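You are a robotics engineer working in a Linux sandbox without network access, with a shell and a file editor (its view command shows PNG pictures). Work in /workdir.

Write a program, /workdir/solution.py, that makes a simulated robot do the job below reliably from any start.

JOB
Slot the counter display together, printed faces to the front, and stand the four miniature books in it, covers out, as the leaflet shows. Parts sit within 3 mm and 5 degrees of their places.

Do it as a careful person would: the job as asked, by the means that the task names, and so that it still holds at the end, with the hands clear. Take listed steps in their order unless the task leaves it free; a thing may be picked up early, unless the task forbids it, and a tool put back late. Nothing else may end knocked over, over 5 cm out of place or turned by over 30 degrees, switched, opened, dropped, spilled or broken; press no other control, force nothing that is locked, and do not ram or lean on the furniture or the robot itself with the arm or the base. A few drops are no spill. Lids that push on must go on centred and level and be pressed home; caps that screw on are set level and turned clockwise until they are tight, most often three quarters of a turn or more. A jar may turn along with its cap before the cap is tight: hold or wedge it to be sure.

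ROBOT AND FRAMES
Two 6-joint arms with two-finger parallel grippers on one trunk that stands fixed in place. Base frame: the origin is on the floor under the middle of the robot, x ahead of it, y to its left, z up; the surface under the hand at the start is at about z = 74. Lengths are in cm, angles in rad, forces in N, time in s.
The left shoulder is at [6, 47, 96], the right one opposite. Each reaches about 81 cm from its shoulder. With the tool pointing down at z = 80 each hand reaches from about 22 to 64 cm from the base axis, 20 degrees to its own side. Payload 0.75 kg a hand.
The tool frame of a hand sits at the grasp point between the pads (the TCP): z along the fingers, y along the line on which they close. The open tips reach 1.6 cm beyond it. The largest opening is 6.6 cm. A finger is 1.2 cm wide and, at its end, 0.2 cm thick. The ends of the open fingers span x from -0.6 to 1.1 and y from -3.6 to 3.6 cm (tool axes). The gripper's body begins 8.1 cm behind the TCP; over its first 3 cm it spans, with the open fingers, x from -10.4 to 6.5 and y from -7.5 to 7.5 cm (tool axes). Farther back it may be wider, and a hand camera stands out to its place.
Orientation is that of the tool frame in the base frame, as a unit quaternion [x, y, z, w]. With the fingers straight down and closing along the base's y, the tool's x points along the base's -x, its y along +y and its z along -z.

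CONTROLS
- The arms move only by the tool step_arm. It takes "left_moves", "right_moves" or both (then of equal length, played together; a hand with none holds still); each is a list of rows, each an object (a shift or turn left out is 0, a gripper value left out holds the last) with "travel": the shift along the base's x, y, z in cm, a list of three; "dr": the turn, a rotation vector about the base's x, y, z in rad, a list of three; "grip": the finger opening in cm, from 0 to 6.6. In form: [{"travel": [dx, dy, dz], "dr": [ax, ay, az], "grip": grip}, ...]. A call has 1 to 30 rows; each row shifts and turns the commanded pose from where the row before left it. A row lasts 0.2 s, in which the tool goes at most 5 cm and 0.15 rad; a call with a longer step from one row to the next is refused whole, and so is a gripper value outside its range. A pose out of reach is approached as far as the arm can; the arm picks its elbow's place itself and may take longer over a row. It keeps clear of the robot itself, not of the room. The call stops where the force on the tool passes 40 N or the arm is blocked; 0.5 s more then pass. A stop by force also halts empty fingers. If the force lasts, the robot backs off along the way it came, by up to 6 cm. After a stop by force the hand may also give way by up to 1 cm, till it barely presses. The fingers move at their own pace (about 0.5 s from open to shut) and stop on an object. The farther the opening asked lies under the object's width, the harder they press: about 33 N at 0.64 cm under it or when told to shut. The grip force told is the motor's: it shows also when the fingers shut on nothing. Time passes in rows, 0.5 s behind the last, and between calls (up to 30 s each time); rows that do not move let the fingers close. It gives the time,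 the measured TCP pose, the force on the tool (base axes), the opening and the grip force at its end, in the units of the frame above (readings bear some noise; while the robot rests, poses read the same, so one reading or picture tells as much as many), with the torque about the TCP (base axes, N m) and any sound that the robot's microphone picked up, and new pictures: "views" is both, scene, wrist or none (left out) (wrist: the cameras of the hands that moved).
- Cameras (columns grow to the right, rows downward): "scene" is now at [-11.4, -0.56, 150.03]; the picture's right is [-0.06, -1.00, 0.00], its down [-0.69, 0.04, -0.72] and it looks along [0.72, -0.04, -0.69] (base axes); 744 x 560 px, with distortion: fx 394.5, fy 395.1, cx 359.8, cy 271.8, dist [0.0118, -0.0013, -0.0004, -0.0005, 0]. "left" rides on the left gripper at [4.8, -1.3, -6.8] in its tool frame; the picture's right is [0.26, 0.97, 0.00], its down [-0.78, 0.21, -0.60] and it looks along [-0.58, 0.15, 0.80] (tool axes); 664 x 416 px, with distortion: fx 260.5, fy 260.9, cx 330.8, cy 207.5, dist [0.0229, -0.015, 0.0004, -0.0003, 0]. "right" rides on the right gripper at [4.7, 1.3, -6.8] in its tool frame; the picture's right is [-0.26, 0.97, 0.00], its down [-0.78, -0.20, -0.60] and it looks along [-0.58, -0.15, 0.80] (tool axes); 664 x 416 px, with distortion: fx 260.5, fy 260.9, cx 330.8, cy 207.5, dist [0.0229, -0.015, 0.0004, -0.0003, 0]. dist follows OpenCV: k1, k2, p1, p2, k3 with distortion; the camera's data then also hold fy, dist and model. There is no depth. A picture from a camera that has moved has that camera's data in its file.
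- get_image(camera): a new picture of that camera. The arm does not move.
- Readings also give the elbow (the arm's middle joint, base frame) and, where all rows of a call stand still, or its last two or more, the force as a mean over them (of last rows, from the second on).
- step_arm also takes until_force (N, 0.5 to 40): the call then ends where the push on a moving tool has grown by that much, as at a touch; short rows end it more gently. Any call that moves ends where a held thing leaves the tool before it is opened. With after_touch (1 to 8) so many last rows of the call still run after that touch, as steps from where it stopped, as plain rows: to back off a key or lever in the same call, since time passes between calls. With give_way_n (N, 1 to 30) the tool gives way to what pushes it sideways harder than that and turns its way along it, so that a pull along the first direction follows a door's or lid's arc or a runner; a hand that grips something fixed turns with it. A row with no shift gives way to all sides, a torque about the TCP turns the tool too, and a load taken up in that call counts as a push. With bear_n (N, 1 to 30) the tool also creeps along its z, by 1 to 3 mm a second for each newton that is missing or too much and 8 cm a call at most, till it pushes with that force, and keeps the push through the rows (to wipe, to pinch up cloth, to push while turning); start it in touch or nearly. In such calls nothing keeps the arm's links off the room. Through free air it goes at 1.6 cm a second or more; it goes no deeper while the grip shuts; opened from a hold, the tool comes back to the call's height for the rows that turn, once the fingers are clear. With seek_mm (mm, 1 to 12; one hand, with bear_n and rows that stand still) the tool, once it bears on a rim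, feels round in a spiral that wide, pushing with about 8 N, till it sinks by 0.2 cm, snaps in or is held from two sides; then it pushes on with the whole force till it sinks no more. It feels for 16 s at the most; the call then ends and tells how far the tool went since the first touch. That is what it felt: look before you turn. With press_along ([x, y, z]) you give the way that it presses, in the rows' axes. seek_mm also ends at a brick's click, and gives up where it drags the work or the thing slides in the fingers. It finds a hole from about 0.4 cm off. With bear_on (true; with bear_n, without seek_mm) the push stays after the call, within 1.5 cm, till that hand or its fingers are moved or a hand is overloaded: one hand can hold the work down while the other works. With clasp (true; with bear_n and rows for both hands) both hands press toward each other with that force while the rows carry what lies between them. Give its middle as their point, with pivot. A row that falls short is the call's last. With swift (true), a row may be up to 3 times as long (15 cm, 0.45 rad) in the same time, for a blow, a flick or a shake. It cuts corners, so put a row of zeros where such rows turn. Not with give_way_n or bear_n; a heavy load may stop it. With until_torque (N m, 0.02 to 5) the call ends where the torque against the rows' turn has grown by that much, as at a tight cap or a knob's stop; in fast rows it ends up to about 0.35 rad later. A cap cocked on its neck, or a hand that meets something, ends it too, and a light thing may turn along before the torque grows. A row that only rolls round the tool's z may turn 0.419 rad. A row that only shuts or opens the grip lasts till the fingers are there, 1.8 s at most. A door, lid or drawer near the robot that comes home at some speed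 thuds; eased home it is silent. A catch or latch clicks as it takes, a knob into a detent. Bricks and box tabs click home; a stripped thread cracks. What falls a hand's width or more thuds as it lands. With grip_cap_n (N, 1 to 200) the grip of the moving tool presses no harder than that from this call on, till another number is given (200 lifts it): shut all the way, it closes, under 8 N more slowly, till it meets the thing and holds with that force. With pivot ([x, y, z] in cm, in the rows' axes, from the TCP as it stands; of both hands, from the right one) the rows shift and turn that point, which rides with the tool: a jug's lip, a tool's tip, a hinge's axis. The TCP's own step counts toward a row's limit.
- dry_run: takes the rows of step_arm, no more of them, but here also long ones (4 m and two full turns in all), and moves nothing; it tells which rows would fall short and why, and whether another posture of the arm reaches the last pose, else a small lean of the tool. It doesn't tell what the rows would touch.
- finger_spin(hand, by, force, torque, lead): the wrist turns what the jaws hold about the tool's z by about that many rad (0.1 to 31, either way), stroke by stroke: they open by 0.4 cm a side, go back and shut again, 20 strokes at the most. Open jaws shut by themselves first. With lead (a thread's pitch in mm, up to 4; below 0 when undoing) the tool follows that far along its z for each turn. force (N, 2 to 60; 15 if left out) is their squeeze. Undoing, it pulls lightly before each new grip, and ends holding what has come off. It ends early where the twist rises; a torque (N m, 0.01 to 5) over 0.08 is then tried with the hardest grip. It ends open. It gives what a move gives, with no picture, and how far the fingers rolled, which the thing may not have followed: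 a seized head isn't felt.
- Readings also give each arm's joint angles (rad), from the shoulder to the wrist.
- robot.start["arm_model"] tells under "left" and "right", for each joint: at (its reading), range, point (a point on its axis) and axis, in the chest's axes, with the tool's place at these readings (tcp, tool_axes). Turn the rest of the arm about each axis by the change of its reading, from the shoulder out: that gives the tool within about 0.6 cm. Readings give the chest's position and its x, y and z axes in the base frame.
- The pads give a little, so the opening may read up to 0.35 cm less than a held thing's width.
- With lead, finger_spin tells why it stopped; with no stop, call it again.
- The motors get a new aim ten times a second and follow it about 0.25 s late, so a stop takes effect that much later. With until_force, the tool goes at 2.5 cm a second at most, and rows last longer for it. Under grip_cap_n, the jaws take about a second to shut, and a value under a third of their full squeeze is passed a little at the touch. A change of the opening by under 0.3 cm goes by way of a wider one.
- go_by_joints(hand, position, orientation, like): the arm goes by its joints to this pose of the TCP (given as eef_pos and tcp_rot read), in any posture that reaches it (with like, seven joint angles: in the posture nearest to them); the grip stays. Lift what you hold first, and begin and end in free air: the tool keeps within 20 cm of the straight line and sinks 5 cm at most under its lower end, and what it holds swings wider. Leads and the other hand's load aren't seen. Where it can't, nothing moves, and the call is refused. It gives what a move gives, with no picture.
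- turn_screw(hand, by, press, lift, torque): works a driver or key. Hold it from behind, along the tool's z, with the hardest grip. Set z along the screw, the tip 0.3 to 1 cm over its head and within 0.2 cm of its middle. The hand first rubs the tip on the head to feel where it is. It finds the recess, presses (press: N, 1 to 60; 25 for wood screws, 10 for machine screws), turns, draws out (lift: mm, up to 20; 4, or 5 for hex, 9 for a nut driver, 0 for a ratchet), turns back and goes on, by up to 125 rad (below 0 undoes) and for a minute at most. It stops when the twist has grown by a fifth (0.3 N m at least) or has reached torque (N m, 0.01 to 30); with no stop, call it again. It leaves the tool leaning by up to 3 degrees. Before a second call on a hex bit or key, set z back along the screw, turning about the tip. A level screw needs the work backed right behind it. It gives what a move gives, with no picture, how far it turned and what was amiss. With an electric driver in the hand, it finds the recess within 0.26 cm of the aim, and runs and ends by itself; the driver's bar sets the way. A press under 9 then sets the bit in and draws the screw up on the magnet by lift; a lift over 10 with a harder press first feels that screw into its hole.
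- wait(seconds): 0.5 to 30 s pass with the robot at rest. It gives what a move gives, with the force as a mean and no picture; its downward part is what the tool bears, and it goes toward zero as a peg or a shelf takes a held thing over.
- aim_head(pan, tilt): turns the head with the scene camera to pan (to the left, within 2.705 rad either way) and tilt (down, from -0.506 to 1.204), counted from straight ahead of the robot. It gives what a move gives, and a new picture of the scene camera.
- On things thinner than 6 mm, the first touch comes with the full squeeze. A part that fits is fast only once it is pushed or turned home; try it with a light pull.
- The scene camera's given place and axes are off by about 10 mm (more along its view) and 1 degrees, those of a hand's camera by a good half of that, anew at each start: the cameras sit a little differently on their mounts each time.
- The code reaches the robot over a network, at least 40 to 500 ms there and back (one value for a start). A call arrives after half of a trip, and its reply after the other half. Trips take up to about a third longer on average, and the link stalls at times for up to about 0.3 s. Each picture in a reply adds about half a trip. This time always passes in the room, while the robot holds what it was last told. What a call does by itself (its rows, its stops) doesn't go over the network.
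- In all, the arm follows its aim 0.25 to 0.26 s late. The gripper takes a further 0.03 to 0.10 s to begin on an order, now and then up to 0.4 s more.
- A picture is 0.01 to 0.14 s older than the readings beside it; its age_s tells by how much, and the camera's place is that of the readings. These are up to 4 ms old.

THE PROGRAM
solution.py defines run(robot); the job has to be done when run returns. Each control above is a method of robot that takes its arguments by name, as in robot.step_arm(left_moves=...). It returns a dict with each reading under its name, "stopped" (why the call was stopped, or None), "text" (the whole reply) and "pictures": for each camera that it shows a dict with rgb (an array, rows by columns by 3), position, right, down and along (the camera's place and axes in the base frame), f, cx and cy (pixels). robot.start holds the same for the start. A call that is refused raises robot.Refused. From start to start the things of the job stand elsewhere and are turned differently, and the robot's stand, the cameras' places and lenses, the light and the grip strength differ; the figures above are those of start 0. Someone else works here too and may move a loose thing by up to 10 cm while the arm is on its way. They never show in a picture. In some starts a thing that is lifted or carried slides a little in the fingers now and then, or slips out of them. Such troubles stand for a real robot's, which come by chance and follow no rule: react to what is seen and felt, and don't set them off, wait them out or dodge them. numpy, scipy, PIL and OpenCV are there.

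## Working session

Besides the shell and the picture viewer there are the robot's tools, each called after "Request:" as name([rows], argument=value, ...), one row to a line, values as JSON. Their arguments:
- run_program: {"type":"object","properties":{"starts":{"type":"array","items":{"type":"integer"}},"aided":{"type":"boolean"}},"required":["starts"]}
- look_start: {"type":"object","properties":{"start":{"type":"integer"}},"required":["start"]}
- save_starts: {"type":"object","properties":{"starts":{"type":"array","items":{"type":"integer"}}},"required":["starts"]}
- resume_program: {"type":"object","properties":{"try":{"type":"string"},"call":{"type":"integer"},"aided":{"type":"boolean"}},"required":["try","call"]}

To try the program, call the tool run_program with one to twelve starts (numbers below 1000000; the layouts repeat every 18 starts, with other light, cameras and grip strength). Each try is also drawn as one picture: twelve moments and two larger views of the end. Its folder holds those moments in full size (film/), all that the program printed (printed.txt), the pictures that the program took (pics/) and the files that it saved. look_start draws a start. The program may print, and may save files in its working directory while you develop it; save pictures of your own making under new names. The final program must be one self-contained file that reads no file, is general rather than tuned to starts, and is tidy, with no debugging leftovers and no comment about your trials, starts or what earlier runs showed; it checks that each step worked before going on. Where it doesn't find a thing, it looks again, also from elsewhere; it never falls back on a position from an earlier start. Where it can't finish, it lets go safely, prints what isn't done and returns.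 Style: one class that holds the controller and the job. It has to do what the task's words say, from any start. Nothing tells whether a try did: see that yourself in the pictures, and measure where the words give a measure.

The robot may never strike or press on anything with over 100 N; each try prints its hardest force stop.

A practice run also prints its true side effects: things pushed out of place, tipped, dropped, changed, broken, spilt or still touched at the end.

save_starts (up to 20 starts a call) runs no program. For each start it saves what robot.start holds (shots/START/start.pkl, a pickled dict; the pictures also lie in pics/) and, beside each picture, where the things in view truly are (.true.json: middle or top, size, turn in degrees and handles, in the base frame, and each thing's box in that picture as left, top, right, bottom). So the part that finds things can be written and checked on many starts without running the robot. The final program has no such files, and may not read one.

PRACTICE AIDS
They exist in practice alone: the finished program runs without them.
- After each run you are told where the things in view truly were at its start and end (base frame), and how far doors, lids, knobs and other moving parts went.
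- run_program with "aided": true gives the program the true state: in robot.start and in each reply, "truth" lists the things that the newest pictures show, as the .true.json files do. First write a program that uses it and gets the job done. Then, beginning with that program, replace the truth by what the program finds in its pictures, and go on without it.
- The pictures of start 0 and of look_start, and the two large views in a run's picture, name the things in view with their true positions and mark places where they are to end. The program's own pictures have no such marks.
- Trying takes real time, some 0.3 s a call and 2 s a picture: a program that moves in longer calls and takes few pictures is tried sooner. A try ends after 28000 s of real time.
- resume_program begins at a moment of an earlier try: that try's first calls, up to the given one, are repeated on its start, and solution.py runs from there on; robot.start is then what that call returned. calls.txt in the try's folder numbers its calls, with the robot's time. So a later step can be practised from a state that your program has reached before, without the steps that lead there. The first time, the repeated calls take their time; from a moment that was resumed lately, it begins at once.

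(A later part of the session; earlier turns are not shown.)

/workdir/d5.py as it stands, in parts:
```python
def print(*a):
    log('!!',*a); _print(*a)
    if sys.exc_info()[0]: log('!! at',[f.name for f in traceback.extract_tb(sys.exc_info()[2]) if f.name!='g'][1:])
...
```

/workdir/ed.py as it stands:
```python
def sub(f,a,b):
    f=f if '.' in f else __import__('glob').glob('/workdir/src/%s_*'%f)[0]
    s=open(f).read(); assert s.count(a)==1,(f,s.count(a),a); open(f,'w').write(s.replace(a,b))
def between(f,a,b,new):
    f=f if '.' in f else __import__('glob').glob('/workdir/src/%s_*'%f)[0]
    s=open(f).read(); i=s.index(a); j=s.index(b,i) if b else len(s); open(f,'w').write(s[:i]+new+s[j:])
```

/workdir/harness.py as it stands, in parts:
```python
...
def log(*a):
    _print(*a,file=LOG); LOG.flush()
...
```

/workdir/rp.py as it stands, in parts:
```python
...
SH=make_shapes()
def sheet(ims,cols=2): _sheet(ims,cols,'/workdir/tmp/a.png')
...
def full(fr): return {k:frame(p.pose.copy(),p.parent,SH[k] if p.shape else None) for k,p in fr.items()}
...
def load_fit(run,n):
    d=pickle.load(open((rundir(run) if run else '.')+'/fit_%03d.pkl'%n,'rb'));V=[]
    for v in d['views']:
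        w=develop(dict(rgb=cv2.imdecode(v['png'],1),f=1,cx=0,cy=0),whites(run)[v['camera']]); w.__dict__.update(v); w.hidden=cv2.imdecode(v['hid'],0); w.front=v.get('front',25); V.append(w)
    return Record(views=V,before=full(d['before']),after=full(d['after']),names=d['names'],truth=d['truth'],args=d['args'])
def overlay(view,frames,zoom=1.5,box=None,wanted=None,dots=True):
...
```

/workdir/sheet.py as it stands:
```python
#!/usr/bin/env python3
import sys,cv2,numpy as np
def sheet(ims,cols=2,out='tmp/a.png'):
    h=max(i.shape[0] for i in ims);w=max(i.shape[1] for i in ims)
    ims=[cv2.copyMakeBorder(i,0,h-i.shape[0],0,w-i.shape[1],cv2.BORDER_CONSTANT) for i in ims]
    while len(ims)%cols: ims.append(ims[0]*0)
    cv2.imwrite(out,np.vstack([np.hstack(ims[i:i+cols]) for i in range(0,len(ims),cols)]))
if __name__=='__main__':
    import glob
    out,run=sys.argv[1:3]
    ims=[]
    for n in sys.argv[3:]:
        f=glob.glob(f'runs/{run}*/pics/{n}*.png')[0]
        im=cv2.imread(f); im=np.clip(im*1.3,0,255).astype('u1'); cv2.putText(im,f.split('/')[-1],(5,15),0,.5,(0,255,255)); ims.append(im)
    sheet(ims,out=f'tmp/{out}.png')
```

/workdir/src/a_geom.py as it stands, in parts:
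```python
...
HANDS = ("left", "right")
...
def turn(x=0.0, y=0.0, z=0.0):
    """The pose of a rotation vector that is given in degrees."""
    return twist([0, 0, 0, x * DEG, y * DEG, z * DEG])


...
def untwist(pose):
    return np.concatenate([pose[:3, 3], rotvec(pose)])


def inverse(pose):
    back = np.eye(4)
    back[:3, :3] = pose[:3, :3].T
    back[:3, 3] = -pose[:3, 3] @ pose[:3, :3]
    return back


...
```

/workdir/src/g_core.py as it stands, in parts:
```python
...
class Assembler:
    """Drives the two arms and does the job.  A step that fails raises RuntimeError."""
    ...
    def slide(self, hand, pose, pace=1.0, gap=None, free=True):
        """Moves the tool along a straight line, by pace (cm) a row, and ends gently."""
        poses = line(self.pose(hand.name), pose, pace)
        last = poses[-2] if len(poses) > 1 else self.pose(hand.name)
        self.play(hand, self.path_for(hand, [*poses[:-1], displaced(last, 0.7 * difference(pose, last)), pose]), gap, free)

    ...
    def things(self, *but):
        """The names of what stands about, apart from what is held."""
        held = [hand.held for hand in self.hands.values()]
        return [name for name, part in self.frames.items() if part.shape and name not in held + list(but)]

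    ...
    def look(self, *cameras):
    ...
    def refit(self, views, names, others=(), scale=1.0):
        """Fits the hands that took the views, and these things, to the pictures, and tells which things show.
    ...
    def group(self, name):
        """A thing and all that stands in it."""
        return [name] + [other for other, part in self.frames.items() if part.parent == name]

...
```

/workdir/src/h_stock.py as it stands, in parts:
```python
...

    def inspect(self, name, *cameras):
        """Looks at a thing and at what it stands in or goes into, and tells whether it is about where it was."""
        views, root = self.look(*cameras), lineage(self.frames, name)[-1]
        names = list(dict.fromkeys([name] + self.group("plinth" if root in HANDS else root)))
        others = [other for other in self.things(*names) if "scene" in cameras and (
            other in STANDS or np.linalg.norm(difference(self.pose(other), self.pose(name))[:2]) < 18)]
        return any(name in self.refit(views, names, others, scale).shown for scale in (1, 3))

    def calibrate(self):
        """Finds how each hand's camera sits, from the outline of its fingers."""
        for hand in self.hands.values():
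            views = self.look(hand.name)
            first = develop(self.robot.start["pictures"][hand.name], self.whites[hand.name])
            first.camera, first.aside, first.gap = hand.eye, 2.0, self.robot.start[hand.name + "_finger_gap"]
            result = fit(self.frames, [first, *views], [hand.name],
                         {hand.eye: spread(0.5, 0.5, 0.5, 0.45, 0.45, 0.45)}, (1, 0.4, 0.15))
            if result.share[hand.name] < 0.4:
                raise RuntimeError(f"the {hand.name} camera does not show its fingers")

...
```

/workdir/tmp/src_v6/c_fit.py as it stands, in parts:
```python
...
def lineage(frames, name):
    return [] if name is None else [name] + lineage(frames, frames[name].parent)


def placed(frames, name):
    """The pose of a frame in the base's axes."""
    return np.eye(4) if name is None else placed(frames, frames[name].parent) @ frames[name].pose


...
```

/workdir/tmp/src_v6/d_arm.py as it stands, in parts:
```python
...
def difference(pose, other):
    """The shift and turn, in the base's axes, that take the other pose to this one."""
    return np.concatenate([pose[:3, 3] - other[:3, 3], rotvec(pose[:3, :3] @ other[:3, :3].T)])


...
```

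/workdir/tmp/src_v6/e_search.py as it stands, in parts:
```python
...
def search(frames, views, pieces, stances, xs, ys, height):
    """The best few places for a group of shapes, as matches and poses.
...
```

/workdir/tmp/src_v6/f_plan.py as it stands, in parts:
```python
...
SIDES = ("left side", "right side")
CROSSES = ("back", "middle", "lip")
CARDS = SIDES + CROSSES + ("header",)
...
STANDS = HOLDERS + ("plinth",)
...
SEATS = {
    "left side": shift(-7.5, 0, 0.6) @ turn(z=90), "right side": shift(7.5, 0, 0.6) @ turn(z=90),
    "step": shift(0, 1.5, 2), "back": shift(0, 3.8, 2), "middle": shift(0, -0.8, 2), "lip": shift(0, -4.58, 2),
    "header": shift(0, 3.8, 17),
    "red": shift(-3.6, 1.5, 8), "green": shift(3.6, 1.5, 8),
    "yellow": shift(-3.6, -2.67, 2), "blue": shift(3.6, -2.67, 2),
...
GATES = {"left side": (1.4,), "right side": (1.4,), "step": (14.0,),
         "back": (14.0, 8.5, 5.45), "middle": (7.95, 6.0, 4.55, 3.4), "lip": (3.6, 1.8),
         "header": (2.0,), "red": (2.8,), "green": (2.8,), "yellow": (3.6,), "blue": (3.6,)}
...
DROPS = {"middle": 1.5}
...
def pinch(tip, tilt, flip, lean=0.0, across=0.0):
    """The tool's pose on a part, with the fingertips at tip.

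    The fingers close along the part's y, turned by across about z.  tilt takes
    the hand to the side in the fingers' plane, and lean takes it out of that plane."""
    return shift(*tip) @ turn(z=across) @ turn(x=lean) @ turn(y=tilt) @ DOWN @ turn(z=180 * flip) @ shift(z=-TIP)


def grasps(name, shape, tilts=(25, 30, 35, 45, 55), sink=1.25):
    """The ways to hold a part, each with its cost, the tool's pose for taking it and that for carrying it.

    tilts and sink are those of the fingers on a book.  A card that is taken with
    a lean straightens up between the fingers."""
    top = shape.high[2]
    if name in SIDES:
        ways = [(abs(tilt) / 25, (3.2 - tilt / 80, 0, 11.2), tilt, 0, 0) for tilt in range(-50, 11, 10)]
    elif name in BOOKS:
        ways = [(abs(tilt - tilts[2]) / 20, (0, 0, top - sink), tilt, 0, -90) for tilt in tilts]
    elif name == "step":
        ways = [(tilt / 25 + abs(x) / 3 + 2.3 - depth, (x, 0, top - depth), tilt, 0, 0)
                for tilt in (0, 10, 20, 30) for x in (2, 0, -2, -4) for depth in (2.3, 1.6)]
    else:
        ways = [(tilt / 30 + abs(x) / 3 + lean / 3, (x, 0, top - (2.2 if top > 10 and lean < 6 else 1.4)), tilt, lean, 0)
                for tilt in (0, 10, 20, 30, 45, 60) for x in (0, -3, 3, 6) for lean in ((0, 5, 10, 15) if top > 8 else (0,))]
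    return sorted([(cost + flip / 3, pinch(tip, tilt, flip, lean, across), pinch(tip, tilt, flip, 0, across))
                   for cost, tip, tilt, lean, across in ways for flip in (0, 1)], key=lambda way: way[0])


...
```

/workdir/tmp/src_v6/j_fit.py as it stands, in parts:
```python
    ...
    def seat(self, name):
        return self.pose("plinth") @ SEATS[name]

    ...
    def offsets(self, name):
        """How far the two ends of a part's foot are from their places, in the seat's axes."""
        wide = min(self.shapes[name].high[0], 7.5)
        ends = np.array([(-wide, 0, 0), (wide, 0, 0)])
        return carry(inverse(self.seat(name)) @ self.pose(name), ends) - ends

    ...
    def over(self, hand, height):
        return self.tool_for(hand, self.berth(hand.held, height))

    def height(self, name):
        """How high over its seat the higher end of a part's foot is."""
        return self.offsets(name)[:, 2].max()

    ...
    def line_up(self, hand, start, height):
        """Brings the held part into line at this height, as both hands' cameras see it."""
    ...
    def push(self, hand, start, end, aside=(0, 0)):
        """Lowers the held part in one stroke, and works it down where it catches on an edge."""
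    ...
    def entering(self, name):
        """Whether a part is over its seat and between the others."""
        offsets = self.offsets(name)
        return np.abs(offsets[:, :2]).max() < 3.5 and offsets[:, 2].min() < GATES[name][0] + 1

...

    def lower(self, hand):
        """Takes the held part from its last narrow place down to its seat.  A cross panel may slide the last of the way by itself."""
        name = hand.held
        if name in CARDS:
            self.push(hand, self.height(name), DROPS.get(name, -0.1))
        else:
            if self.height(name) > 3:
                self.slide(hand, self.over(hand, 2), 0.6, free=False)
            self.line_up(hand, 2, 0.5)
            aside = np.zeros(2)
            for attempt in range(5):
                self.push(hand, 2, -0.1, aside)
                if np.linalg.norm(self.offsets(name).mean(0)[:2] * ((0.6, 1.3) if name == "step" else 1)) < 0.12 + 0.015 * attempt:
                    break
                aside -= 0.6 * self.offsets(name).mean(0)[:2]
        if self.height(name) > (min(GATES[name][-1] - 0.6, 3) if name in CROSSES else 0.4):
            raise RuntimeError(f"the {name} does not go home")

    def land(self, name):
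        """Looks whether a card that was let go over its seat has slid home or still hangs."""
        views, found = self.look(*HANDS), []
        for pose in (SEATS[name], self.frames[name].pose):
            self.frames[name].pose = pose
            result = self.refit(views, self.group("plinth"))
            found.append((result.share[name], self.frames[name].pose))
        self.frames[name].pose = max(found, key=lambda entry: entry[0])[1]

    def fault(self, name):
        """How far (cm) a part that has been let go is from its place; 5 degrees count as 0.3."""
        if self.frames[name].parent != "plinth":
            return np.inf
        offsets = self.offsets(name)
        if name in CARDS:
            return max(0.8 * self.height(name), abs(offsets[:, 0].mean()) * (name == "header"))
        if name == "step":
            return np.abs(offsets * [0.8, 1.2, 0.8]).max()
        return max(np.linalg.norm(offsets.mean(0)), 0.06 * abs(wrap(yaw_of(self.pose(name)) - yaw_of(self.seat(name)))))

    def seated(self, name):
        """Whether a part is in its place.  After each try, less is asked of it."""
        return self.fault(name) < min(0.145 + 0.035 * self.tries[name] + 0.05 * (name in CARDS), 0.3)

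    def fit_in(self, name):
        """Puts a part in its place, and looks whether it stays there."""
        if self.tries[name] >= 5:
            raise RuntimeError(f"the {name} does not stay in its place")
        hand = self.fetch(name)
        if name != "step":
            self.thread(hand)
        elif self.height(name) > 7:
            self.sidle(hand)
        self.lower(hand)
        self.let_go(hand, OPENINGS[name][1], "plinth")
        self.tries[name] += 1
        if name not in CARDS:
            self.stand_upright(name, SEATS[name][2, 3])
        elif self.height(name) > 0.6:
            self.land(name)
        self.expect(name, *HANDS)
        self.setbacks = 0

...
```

```bash
cd /workdir; cat t37.py; cat lg2; ls runs | tail -30; W=200 ./lg2 027_start94 | sed -n '/TAKE step/,/FREE.*step/p' | head -70
```

```text
from rp import *
def again(f,names,others=(),scale=1):
    a=Assembler.__new__(Assembler); a.shapes=SH; a.frames=full(f.before); a.done=[]; a.gone=set(); a.votes={}; a.setbacks=0
    a.hands={h:Record(name=h,held=next((n for n,p in a.frames.items() if p.parent==h+' hold'),None)) for h in HANDS}; a.learn_offsets=lambda *x:None
    return a,a.refit(f.views,names,others,scale)
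if __name__=='__main__':
  for run,ns in (('026_start78',(24,27,30,33,34)),('026_start85',(2,5,8,11,14,15))):
    for n in ns:
        f=load_fit(run,n)
        if f.names[0]!='step': continue
        a,r=again(f,f.names,*f.args[0]); s='%s %d  %d %.2f best %.2f |'%(run,n,r.count['step'],r.share['step'],r.best['step'])
        for d in ((2,0),(0,3),(-3,-2),(5,4)):
            f=load_fit(run,n); f.before['step'].pose=shift(*d)@f.before['step'].pose
            for sc in (1,3):
                a,r=again(f,f.names,f.args[0][0],sc); s+=' %.2f/%.2f'%(r.share['step'],r.best['step'])
        print(s)
#!/bin/bash
sed -n "/${2:-.}/,\$p" runs/$1*/log.txt | grep -vE '^  File|^    |^Traceback' | sed -e 's/  */ /g; s/\[ /[/g; s/ \]/]/g; s/\([ \[-]\)0\./\1./g; s/-\. /0 /g; s/ \. / 0 /g' | cut -c1-${W:-210}
024_start58
024_start60
024_start61
024_start63
024_start67
025_start0
026_start68
026_start69
026_start70
026_start71
026_start73
026_start76
026_start78
026_start79
026_start80
026_start81
026_start82
026_start85
027_start31
027_start64
027_start83
027_start84
027_start86
027_start91
027_start93
027_start94
027_start96
027_start97
027_start98
027_start99
[109 274s] TAKE step cost 1.0 tilt 0
[110 280s] reckon right [. 0 . 0 . 7.]
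[112 280s] fit#26 right+scene step 95/0.93 moved [.04 .02 0 0 0 -.05] err [.22 -.39 -.01] -.1 1.7s
[113 286s] stroke r miss [-.04 .07 -.11] rot [-.3 -.1 -.2]
[115 286s] fit#27 right+scene step 107/0.93 moved [-.01 -.1 0 -.01 .01 .15] err [.32 -.38 -.01] .0 2.4s
[116 293s] THRUST r miss [-.06 .05 -.16] rot [-.2 -.2 -.1]
[117 295s] gap right .0 -> 3.88
[123 309s] fit#28 left+right step 168/0.09 moved [. 0 . 0 . .] err [-.68 -1. 2.34] .7 .8s
[123 309s] fit#29 left+right step 167/0.29 moved [. 0 . 0 . .] err [-.68 -1. 2.34] .7 .9s
!! Trouble: the step is not where it was
!! at ['assemble', 'fit_in', 'fit_in', 'fetch', 'expect']
[123 309s] RECOVER
[125 318s] reckon left [-2. 0 . 1. 4. .]
[128 318s] fit#30 scene+left+right cross holder 301/0.73 moved [-.02 -.09 0 0 0 -.37] err [.29 -.48 -.] -.7 6.9s
[128 318s] cross holder [54.09 -37.38 74.] -78 err [.29 -.48 -.] -.7 
[128 318s] lip [41.35 -40.12 74.79] -78 err [.11 -.33 -.01] -1.0 
[128 318s] header [54.62 -37.33 74.82] -78 err [.28 -.54 .02] -.7 
[128 318s] middle [60.72 -35.9 74.79] -77 err [.22 -.5 -.01] -.5 
[128 318s] back [66.34 -34.27 74.85] -77 err [-.02 -.15 .04] -.4 
[128 318s] side holder [53.78 12.15 73.99] -100 err [.38 -.35 -.01] .2 
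[128 318s] left side [46.74 -6.71 74.61] -60 err [.3 -.36 .01] -.6 
[128 318s] right side [33.75 -14.26 74.59] -60 err [.2 -.28 -.01] -.6 
[128 318s] plinth [40.23 -10.48 74.] -150 err [.23 -.28 .] -.6 vote .81
[128 318s] red [48.48 8.31 74.79] -99 err [.38 -.29 -.01] 1.2 vote 3.64
[128 318s] green [43.68 18.69 74.8] -100 err [.37 -.21 -.] .2 vote .32
[128 318s] yellow [50.09 17.59 74.81] -100 err [.39 -.31 .01] .2 vote 1.06
[128 318s] blue [41.53 6.79 74.79] -111 err [.33 -.31 -.01] .8 vote 2.24
[132 328s] fit#31 left+right step 171/0.08 moved [. 0 . 0 . .] err [-.77 -.81 2.31] .4 2.5s
[132 328s] fit#32 left+right step 166/0.31 moved [. 0 . 0 . .] err [-.77 -.81 2.31] .4 2.2s
!! Trouble: the step is not where it was
!! at ['assemble', 'fit_in', 'fit_in', 'fetch', 'expect']
[132 328s] RECOVER
[134 337s] reckon left [-1. 0 . 1. 0 -8.]
[137 337s] fit#33 scene+left+right cross holder 301/0.70 moved [-.03 -.05 0 . 0 -.1] err [.23 -.45 -.] -.8 3.1s
[137 337s] cross holder [54.03 -37.35 74.] -78 err [.23 -.45 -.] -.8 
[137 337s] lip [41.31 -40.13 74.79] -78 err [.08 -.34 -.01] -1.1 
[137 337s] header [54.58 -37.34 74.83] -78 err [.23 -.56 .02] -.8 
[137 337s] middle [60.73 -35.96 74.79] -78 err [.21 -.56 -.01] -.6 
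[137 337s] back [66.48 -34.33 74.86] -78 err [-.01 -.25 .05] -.7 
[137 337s] side holder [53.76 12.16 73.99] -100 err [.36 -.34 -.01] .2 
[137 337s] left side [46.7 -6.69 74.62] -59 err [.24 -.35 .02] -.5 
[137 337s] right side [33.73 -14.25 74.59] -59 err [.18 -.27 -.01] -.5 
[137 337s] plinth [40.2 -10.47 74.01] -149 err [.2 -.27 .01] -.4 vote .81
[137 337s] red [48.48 8.31 74.79] -98 err [.38 -.29 -.01] 1.7 vote 3.64
[137 337s] green [43.7 18.7 74.79] -100 err [.39 -.2 -.01] .3 vote .40
[137 337s] yellow [50.09 17.6 74.81] -100 err [.4 -.3 .01] .0 vote 1.27
[137 337s] blue [41.53 6.8 74.78] -112 err [.32 -.3 -.02] .3 vote 4.19
[139 348s] reckon left [. 0 . -7. 0 14.]
[141 348s] fit#34 left+right step 146/0.16 moved [. 0 . 0 . .] err [-.71 -.75 2.35] .2 1.3s
[141 348s] fit#35 left+right step 159/0.29 moved [. 0 . 0 . .] err [-.71 -.75 2.35] .2 .9s
!! Trouble: the step is not where it was
!! at ['assemble', 'fit_in', 'fit_in', 'fetch', 'expect']
[141 348s] RECOVER
[146 357s] fit#36 scene+left+right cross holder 306/0.71 moved [-.03 -.03 0 . .01 -.17] err [.19 -.43 -.] -1.0 5.5s
[146 357s] cross holder [53.99 -37.33 74.] -78 err [.19 -.43 -.] -1.0 
[146 357s] lip [41.29 -40.12 74.79] -78 err [.06 -.33 -.01] -1.1 
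[146 357s] header [54.53 -37.21 74.83] -78 err [.15 -.44 .03] -1.0 
[146 357s] middle [60.68 -35.91 74.79] -78 err [.15 -.5 -.01] -.7 
[146 357s] back [66.59 -34.46 74.88] -78 err [.12 -.38 .08] -.9 
[146 357s] side holder [53.77 12.15 73.99] -100 err [.37 -.35 -.01] .1 
[146 357s] left side [46.68 -6.65 74.63] -59 err [.23 -.3 .03] -.4 
[146 357s] right side [33.72 -14.22 74.58] -59 err [.15 -.24 -.02] -.4 
[146 357s] plinth [40.19 -10.45 74.01] -149 err [.19 -.25 .01] -.4 vote .81
[146 357s] red [48.46 8.33 74.79] -99 err [.36 -.27 -.01] 1.4 vote 3.64
[146 357s] green [43.69 18.71 74.79] -100 err [.38 -.19 -.01] .0 vote .48
[146 357s] yellow [50.08 17.62 74.81] -100 err [.38 -.28 .01] -.3 vote 1.45
[146 357s] blue [41.54 6.79 74.77] -112 err [.34 -.3 -.03] -.2 vote 6.29
[150 367s] fit#37 left+right step 171/0.07 moved [. 0 . 0 . .] err [-.79 -.72 2.34] .4 3.7s
[150 367s] fit#38 left+right step 163/0.31 moved [-.72 .1 -1.17 -.35 10. 1.43] err [-.55 -.71 1.13] 1.8 3.0s
[151 373s] stroke r miss [-.03 -.12 .12] rot [-.3 .3 .1]
```

```bash
cd /workdir; cat rp.py | head -60; cat sm; cat slips.py | head -40
```

```text
"""offline tools: replay of recorded replies, and viewing of saved fits"""
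import glob,os,sys,pickle,json,time
os.makedirs('/workdir/tmp/rp',exist_ok=True); sys.path.insert(0,'/workdir'); os.chdir('/workdir/tmp/rp')
exec(''.join(open(f).read() for f in sorted(glob.glob('/workdir/src/[a-y]_*.py')))+'\n'+open('/workdir/harness.py').read())
from sheet import sheet as _sheet
SH=make_shapes()
def sheet(ims,cols=2): _sheet(ims,cols,'/workdir/tmp/a.png')
def rundir(run): return glob.glob('/workdir/runs/%s'%(run if 'start' in run else run+'_*'))[0]
def records(run):
    f=open(rundir(run)+'/rec.pkl','rb');out=[]
    while True:
        try: k,kw,r=pickle.load(f)
        except EOFError: return out
        out.append((k,kw,r))
def unpack(r):
    return dict(r,pictures={c:dict(p,rgb=cv2.imdecode(p['rgb'],1)) for c,p in r['pictures'].items()})
class Replay:
    Refused=type('Refused',(Exception,),{})
    def __init__(s,run): s.rec=records(run); s.start=unpack(s.rec[0][2]); s.i=0
    def __getattr__(s,k):
        def g(**kw):
            s.i+=1
            if k=='get_image' and kw['camera']=='scene' and s.i<14 and s.rec[s.i+1][1]==kw: s.i+=1
            if s.i>=len(s.rec) or s.rec[s.i][0]!=k: raise EOFError('replay ends at %d %s'%(s.i,k))
            return unpack(s.rec[s.i][2])
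        return g
def full(fr): return {k:frame(p.pose.copy(),p.parent,SH[k] if p.shape else None) for k,p in fr.items()}
WH={}
def whites(run):
    if run not in WH:
        d=pickle.load(open(rundir(run)+'/fit_001.pkl','rb')); WH[run]={}
        for v in d['views']:
            c=placed(d['before'],v['camera'])
            WH[run][v['camera']]=table_white(dict(rgb=cv2.imdecode(v['png'],1),f=v['focal'][0],cx=v['centre'][0],cy=v['centre'][1],position=c[:3,3],right=c[:3,0],down=c[:3,1],along=c[:3,2]))
    return WH[run]
def load_fit(run,n):
    d=pickle.load(open((rundir(run) if run else '.')+'/fit_%03d.pkl'%n,'rb'));V=[]
    for v in d['views']:
        w=develop(dict(rgb=cv2.imdecode(v['png'],1),f=1,cx=0,cy=0),whites(run)[v['camera']]); w.__dict__.update(v); w.hidden=cv2.imdecode(v['hid'],0); w.front=v.get('front',25); V.append(w)
    return Record(views=V,before=full(d['before']),after=full(d['after']),names=d['names'],truth=d['truth'],args=d['args'])
def overlay(view,frames,zoom=1.5,box=None,wanted=None,dots=True):
    im=np.clip(view.rgb[...,::-1]*1.3,0,255).astype('u1')
    im[view.hidden>0]=im[view.hidden>0]*0.7+np.array([50,0,0])
    s=measure(frames,view,wanted or [n for n in frames if frames[n].shape],{},np.zeros((0,0)),5)
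    if box=='auto' and s:
        px=project(view,s.edges.points); box=(*np.maximum(px.min(0)-15,0).astype(int),*np.minimum(px.max(0)+15,view.size).astype(int))
    x0,y0,x1,y1=box if box not in(None,'auto') else (0,0,*view.size)
    if zoom>20: zoom=zoom/max(x1-x0,1.3*(y1-y0))
    im=cv2.resize(im[y0:y1,x0:x1],None,fx=zoom,fy=zoom,interpolation=cv2.INTER_CUBIC)
    if s and dots:
        px=(project(view,s.edges.points)-[x0,y0]+.5)*zoom-.5
        f=(s.worth*(np.abs(s.places)<1.3)).max(1)
        for p,w in zip(px,f):
            cv2.circle(im,tuple(np.round(p*16).astype(int)),14,(0,255,0) if w>.3 else (0,255,255) if w>.1 else (0,0,255),-1,shift=4,lineType=cv2.LINE_AA)
    return im
if __name__=='__main__':
    run=sys.argv[1]; ims=[]
    for a in sys.argv[2:]:
        f=load_fit(run,int(a.strip('bnz')))
        ims+=[overlay(v,f.before if 'b' in a else f.after,750,'auto',f.names[:1] if 'z' in a else None,'n' not in a) for v in f.views]
#!/bin/bash
# sm RUN : summary of all starts of a run
for d in runs/$1_*; do echo "== $d"; ./lg2 $(basename $d) | grep -E "!! |FREE|END|Error|PUT" | sed -E 's/^\[([0-9]+) ([0-9]+)s\] FREE fault ([^ ]+) ([a-z ]+) ends.*/\4@\2(\3)/; s/^\[.*END ([a-z ]+) fault [^ ]+ true/\1/; s/ yaw -?0//; s/ tilt 0//; s/^\[[0-9]+ [0-9]+s\] PUT ([a-z]+).*/put-\1/' | tr -d "'" | tr '\n' ' ' | sed 's/!! /\n  /g' | cut -c1-700; echo; done
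import re,sys,glob
import numpy as np
for d in sorted(glob.glob('/workdir/runs/%s_*'%sys.argv[1])):
    held=None; out=[]
    for l in open(d+'/log.txt'):
        m=re.search(r'TAKE ([a-z ]+) cost',l)
        if m: name=m[1]
        if re.search(r'gap \w+ 0.0 ->',l) and 'name' in dir(): held=name
        elif re.search(r' gap ',l): held=None
        m=re.search(r'fit#(\d+) \S+ ([a-z ]+) \d+/(\S+).*moved \[([^]]*)\]',l)
        if m and held==m[2]:
            v=np.array(m[4].split(),float)
            if np.abs(v[:3]).max()>.6 or np.abs(v[3:]).max()>3.5: out.append('#%s %s %s'%(m[1],m[2],v.round(1)))
    print(d[-11:],*out,sep='\n   ')
```

```bash
cd /workdir; cat > t47.py <<'EOF'
import re,glob,sys,collections
import numpy as np
S=collections.defaultdict(list)
for d in sorted(glob.glob('/workdir/runs/02[467]_*')):
    held=None
    for l in open(d+'/log.txt'):
        m=re.search(r'TAKE ([a-z ]+) cost',l)
        if m: name=m[1]
        if re.search(r'gap \w+ 0.0 ->',l) and 'name' in dir(): held=name
        m=re.search(r'fit#(\d+) (\S+) ([a-z ]+) (\d+)/(\S+)',l)
        if m and held==m[3]:
            S[held,m[2]].append((float(m[5]),d[-11:],m[1])); held=None
for k,v in sorted(S.items()):
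    v.sort(); print(k,len(v),np.percentile([a for a,*_ in v],[10,50,90]).round(2),v[:3])
EOF
python3 t47.py
```

```text
('back', 'left+right') 31 [0.85 0.9  0.94] [(0.8, '026_start73', '35'), (0.83, '026_start80', '35'), (0.83, '027_start93', '38')]
('blue', 'left+right') 32 [0.56 0.64 0.74] [(0.49, '026_start76', '116'), (0.54, '027_start84', '101'), (0.56, '026_start76', '104')]
('green', 'left+right') 34 [0.57 0.7  0.84] [(0.41, '026_start71', '93'), (0.45, '026_start82', '94'), (0.49, '026_start81', '107')]
('header', 'left+right') 28 [0.65 0.74 0.8 ] [(0.57, '027_start84', '64'), (0.61, '027_start97', '76'), (0.65, '027_start94', '81')]
('left side', 'left+right') 35 [0.63 0.73 0.84] [(0.58, '026_start69', '14'), (0.58, '026_start79', '10'), (0.61, '026_start73', '10')]
('lip', 'left+right') 28 [0.82 0.87 0.91] [(0.77, '026_start73', '59'), (0.8, '027_start98', '60'), (0.81, '026_start78', '67')]
('lip', 'scene+left+right') 1 [0.21 0.21 0.21] [(0.21, '026_start79', '64')]
('middle', 'left+right') 31 [0.85 0.91 0.94] [(0.84, '024_start58', '45'), (0.84, '026_start73', '47'), (0.85, '024_start54', '50')]
('red', 'left+right') 31 [0.72 0.79 0.85] [(0.56, '024_start57', '113'), (0.69, '026_start71', '76'), (0.72, '024_start58', '72')]
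('red', 'left+scene') 2 [0.87 0.9  0.92] [(0.86, '024_start57', '109'), (0.93, '027_start93', '123')]
('red', 'scene+left+right') 1 [0.82 0.82 0.82] [(0.82, '027_start83', '83')]
('right side', 'left+right') 34 [0.57 0.69 0.8 ] [(0.43, '024_start60', '31'), (0.44, '026_start73', '17'), (0.5, '026_start79', '17')]
('right side', 'left+scene') 1 [0.81 0.81 0.81] [(0.81, '024_start50', '20')]
('step', 'left+right') 35 [0.67 0.84 0.9 ] [(0.09, '027_start94', '28'), (0.55, '026_start78', '35'), (0.57, '026_start85', '37')]
('step', 'right+scene') 13 [0.66 0.78 0.82] [(0.61, '024_start61', '4'), (0.64, '026_start85', '16'), (0.73, '027_start98', '4')]
('yellow', 'left+right') 28 [0.66 0.7  0.78] [(0.61, '026_start76', '88'), (0.66, '024_start58', '88'), (0.66, '026_start71', '84')]
```

```bash
cd /workdir; python3 - <<'EOF'
from ed import *
# A
sub('f','''    return sorted([(cost + flip / 3, pinch(tip, tilt, flip, lean, across), pinch(tip, tilt, flip, 0, across))
''','''    flips = (0.7, 0.0) if name == "header" else (0.0, 0.33)
    return sorted([(cost + flips[flip], pinch(tip, tilt, flip, lean, across), pinch(tip, tilt, flip, 0, across))
''')
sub('f','''    a lean straightens up between the fingers."""''','''    a lean straightens up between the fingers.  The header is best held with the
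    camera on its printed side."""''')
between('j','    def lower(self','    def land(self','''    def centre(self, hand, start, weights):
        """Sets the held part down from this height, and again while it lands beside its place, along or across."""
        name, aside = hand.held, np.zeros(2)
        for attempt in range(5):
            self.push(hand, start, -0.1, aside)
            off = self.offsets(name).mean(0)[:2] * np.sign(weights)
            if np.linalg.norm(off * weights) < 0.11 + 0.015 * attempt:
                return
            aside -= 0.6 * off

    def lower(self, hand):
        """Takes the held part from its last narrow place down to its seat.  A cross panel may slide the last of the way by itself."""
        name = hand.held
        if name == "header":
            self.centre(hand, 1.4, (1, 0))
        elif name in CARDS:
            self.push(hand, self.height(name), DROPS.get(name, -0.1))
        else:
            if self.height(name) > 3:
                self.slide(hand, self.over(hand, 2), 0.6, free=False)
            self.line_up(hand, 2, 0.5)
            self.centre(hand, 2, (0.6, 1.2) if name == "step" else (1, 1))
        if self.height(name) > (min(GATES[name][-1] - 0.6, 3) if name in CROSSES else 0.4):
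            raise RuntimeError(f"the {name} does not go home")

''')
between('j','    def land(self','    def fault(self','')
sub('j','''            self.land(name)
''','''            self.likeliest(name, name, [self.frames[name].pose, SEATS[name]], self.look(*HANDS))
''')
sub('j','''min(0.145 + 0.035 * self.tries[name] + 0.05 * (name in CARDS), 0.3)''','''min((0.195 if name in SIDES + CROSSES else 0.13) + 0.035 * self.tries[name], 0.3)''')
EOF
grep -n "def land" -A12 tmp/src_v6/j_fit.py
```

```text
166:    def land(self, name):
167-        """Looks whether a card that was let go over its seat has slid home or still hangs."""
168-        views, found = self.look(*HANDS), []
169-        for pose in (SEATS[name], self.frames[name].pose):
170-            self.frames[name].pose = pose
171-            result = self.refit(views, self.group("plinth"))
172-            found.append((result.share[name], self.frames[name].pose))
173-        self.frames[name].pose = max(found, key=lambda entry: entry[0])[1]
174-
175-    def fault(self, name):
176-        """How far (cm) a part that has been let go is from its place; 5 degrees count as 0.3."""
177-        if self.frames[name].parent != "plinth":
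178-            return np.inf
```

```bash
cd /workdir; python3 - <<'EOF'
from ed import *
sub('j','''self.likeliest(name, name, [self.frames[name].pose, SEATS[name]], self.look(*HANDS))''','''self.likeliest(name, name, [SEATS[name], self.frames[name].pose], self.look(*HANDS))''')
between('h','    def inspect(self','    def calibrate(self','''    def likeliest(self, name, mover, poses, views, scale=1.0):
        """Fits a part anew from each of these poses of the frame that moves it, and keeps the fit that shows best.

        The first pose is the one to be expected, and stays unless another is clearly better."""
        found = []
        for pose in poses:
            self.frames[mover].pose = pose
            result = self.refit(views, list(dict.fromkeys([name] + self.group("plinth"))), scale=scale)
            found.append((result.share[name] * (name in result.shown) + 0.1 * (not found), self.frames[mover].pose))
        self.frames[mover].pose = max(found, key=lambda entry: entry[0])[1]

    def inspect(self, name, *cameras):
        """Looks at a thing and at what it stands in or goes into, and tells whether it is about where it was.

        A held part that shows poorly may have swung between the fingertips."""
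        views, root = self.look(*cameras), lineage(self.frames, name)[-1]
        names = list(dict.fromkeys([name] + self.group("plinth" if root in HANDS else root)))
        others = [other for other in self.things(*names) if "scene" in cameras and (
            other in STANDS or np.linalg.norm(difference(self.pose(other), self.pose(name))[:2]) < 18)]
        result = self.refit(views, names, others)
        if root in HANDS and result.share[name] < 0.48 and not self.entering(name):
            hold = self.frames[name].parent
            self.likeliest(name, hold, [self.frames[hold].pose @ turn(y=by) for by in (0, 15, -15, 30, -30, 45, -45)], views, 3)
            result = self.refit(views, names, others)
        return name in result.shown or name in self.refit(views, names, others, 3).shown

''')
EOF
cat > t48.py <<'EOF'
from rp import *
import time
def setup(f):
    a=Assembler.__new__(Assembler); a.shapes=SH; a.frames=full(f.before); a.gone=set(); a.votes={}; a.setbacks=0
    a.done=[n for n,p in a.frames.items() if p.parent=='plinth' and n!=f.names[0]]
    a.hands={h:Record(name=h,held=next((n for n,p in a.frames.items() if p.parent==h+' hold'),None)) for h in HANDS}; a.learn_offsets=lambda *x:None
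    a.look=lambda *c:f.views
    return a
if __name__=='__main__':
  for run,n in (('027_start94',28),('026_start71',93),('026_start82',94),('024_start60',31),('026_start73',17)):
    f=load_fit(run,n); a=setup(f); name=f.names[0]; t=time.time(); b=a.pose(name)
    ok=a.inspect(name,*HANDS)
    print(run,n,name,ok,(untwist(inverse(b)@a.pose(name))*[1,1,1,57,57,57]).round(2),'was',(untwist(inverse(b)@placed(f.after,name))*[1,1,1,57,57,57]).round(2),a.refit(f.views,f.names).share[name],time.time()-t)
    if n==28: sheet([overlay(v,a.frames,750,'auto',[name]) for v in f.views])
EOF
python3 t48.py
```

```text
027_start94 28 step True [-2.64 -0.01 -1.95 -0.39 32.02 -0.36] was [0. 0. 0. 0. 0. 0.] 0.8207918115564294 7.171280145645142
026_start71 93 green True [ 0.   -0.18  0.13 -1.91 -0.47  0.14] was [ 0.02 -0.13  0.12 -1.44 -0.28 -0.02] 0.39266287420213836 15.776827335357666
026_start82 94 green True [-0.04 -0.12  0.33 -0.57  0.44  0.2 ] was [-0.02 -0.12  0.36 -0.57  0.18  0.16] 0.55844750342431 2.3639004230499268
024_start60 31 right side True [ 0.6  -0.54 -0.4  -0.77 -2.89  0.31] was [-0.34 -0.61 -0.22 -0.98  1.66  0.52] 0.4094366397497789 6.026483058929443
026_start73 17 right side True [ 0.74  0.09  0.06  0.37 -4.95 -0.43] was [ 0.71  0.    0.03 -0.4  -4.44 -0.28] 0.438149169251159 8.235660314559937
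```

```bash
cd /workdir; W=200 ./lg2 024_start60 'fit#31 ' | head -14; python3 - <<'EOF'
import sys; sys.path.insert(0,'/workdir')
from t48 import *
f=load_fit('024_start60',31); a=setup(f); name=f.names[0]
a.inspect(name,*HANDS)
sheet([overlay(v,a.frames,750,'auto',[name]) for v in f.views]+[overlay(v,f.after,750,'auto',[name]) for v in f.views])
EOF
```

```text
[139 278s] fit#31 left+right right side 109/0.43 moved [-.34 -.61 -.22 -.99 1.67 .52] err [-.73 -.21 .31] -.2 1.8s
[140 282s] stroke l miss [-.23 -.12 -.39] rot [-.3 .2 -.]
[141 284s] stroke l miss [-.09 -.09 -.05] rot [.1 .2 .1]
[142 287s] stroke l miss [.14 .14 .22] rot [0 -.2 .2]
[143 289s] stroke l miss [-.14 -.03 -.14] rot [-.2 0 .]
[145 289s] fit#32 left+right right side 137/0.41 moved [-.2 .16 -.12 .33 .95 .11] err [-.55 -.11 .2] .1 .9s
[146 293s] stroke l miss [.03 -.06 .14] rot [-.2 -.1 -.3]
[147 296s] stroke l miss [-.06 -.01 .07] rot [. .2 -.]
[149 296s] fit#33 left+right right side 136/0.43 moved [.04 .14 -.12 1.02 .26 .09] err [-.48 -.22 -.] .1 .7s
[149 296s] LINED right side ends [-.03 .07 1.84] [-.03 .14 1.75] lean 1.0 mid [.02 -.03 1.79] true [.4 .16 1.8] yaw 0 tilt 4 Fz 3.4
[150 301s] THRUST l miss [.22 .22 .16] rot [-.2 -.4 .1]
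[152 301s] fit#34 left+right right side 125/0.44 moved [-.13 .06 .28 -.06 1. -.45] err [-.23 -.4 -.16] -.6 1.8s
[152 301s] PUSHED to .80 right side ends [.1 .4 1.31] [.1 .29 1.18] lean -.2 mid [.18 .38 1.24] true [.25 .43 1.4] yaw 0 tilt 1 Fz 4.6
[153 305s] stroke l miss [-.18 .07 -.36] rot [.1 .3 .]
```

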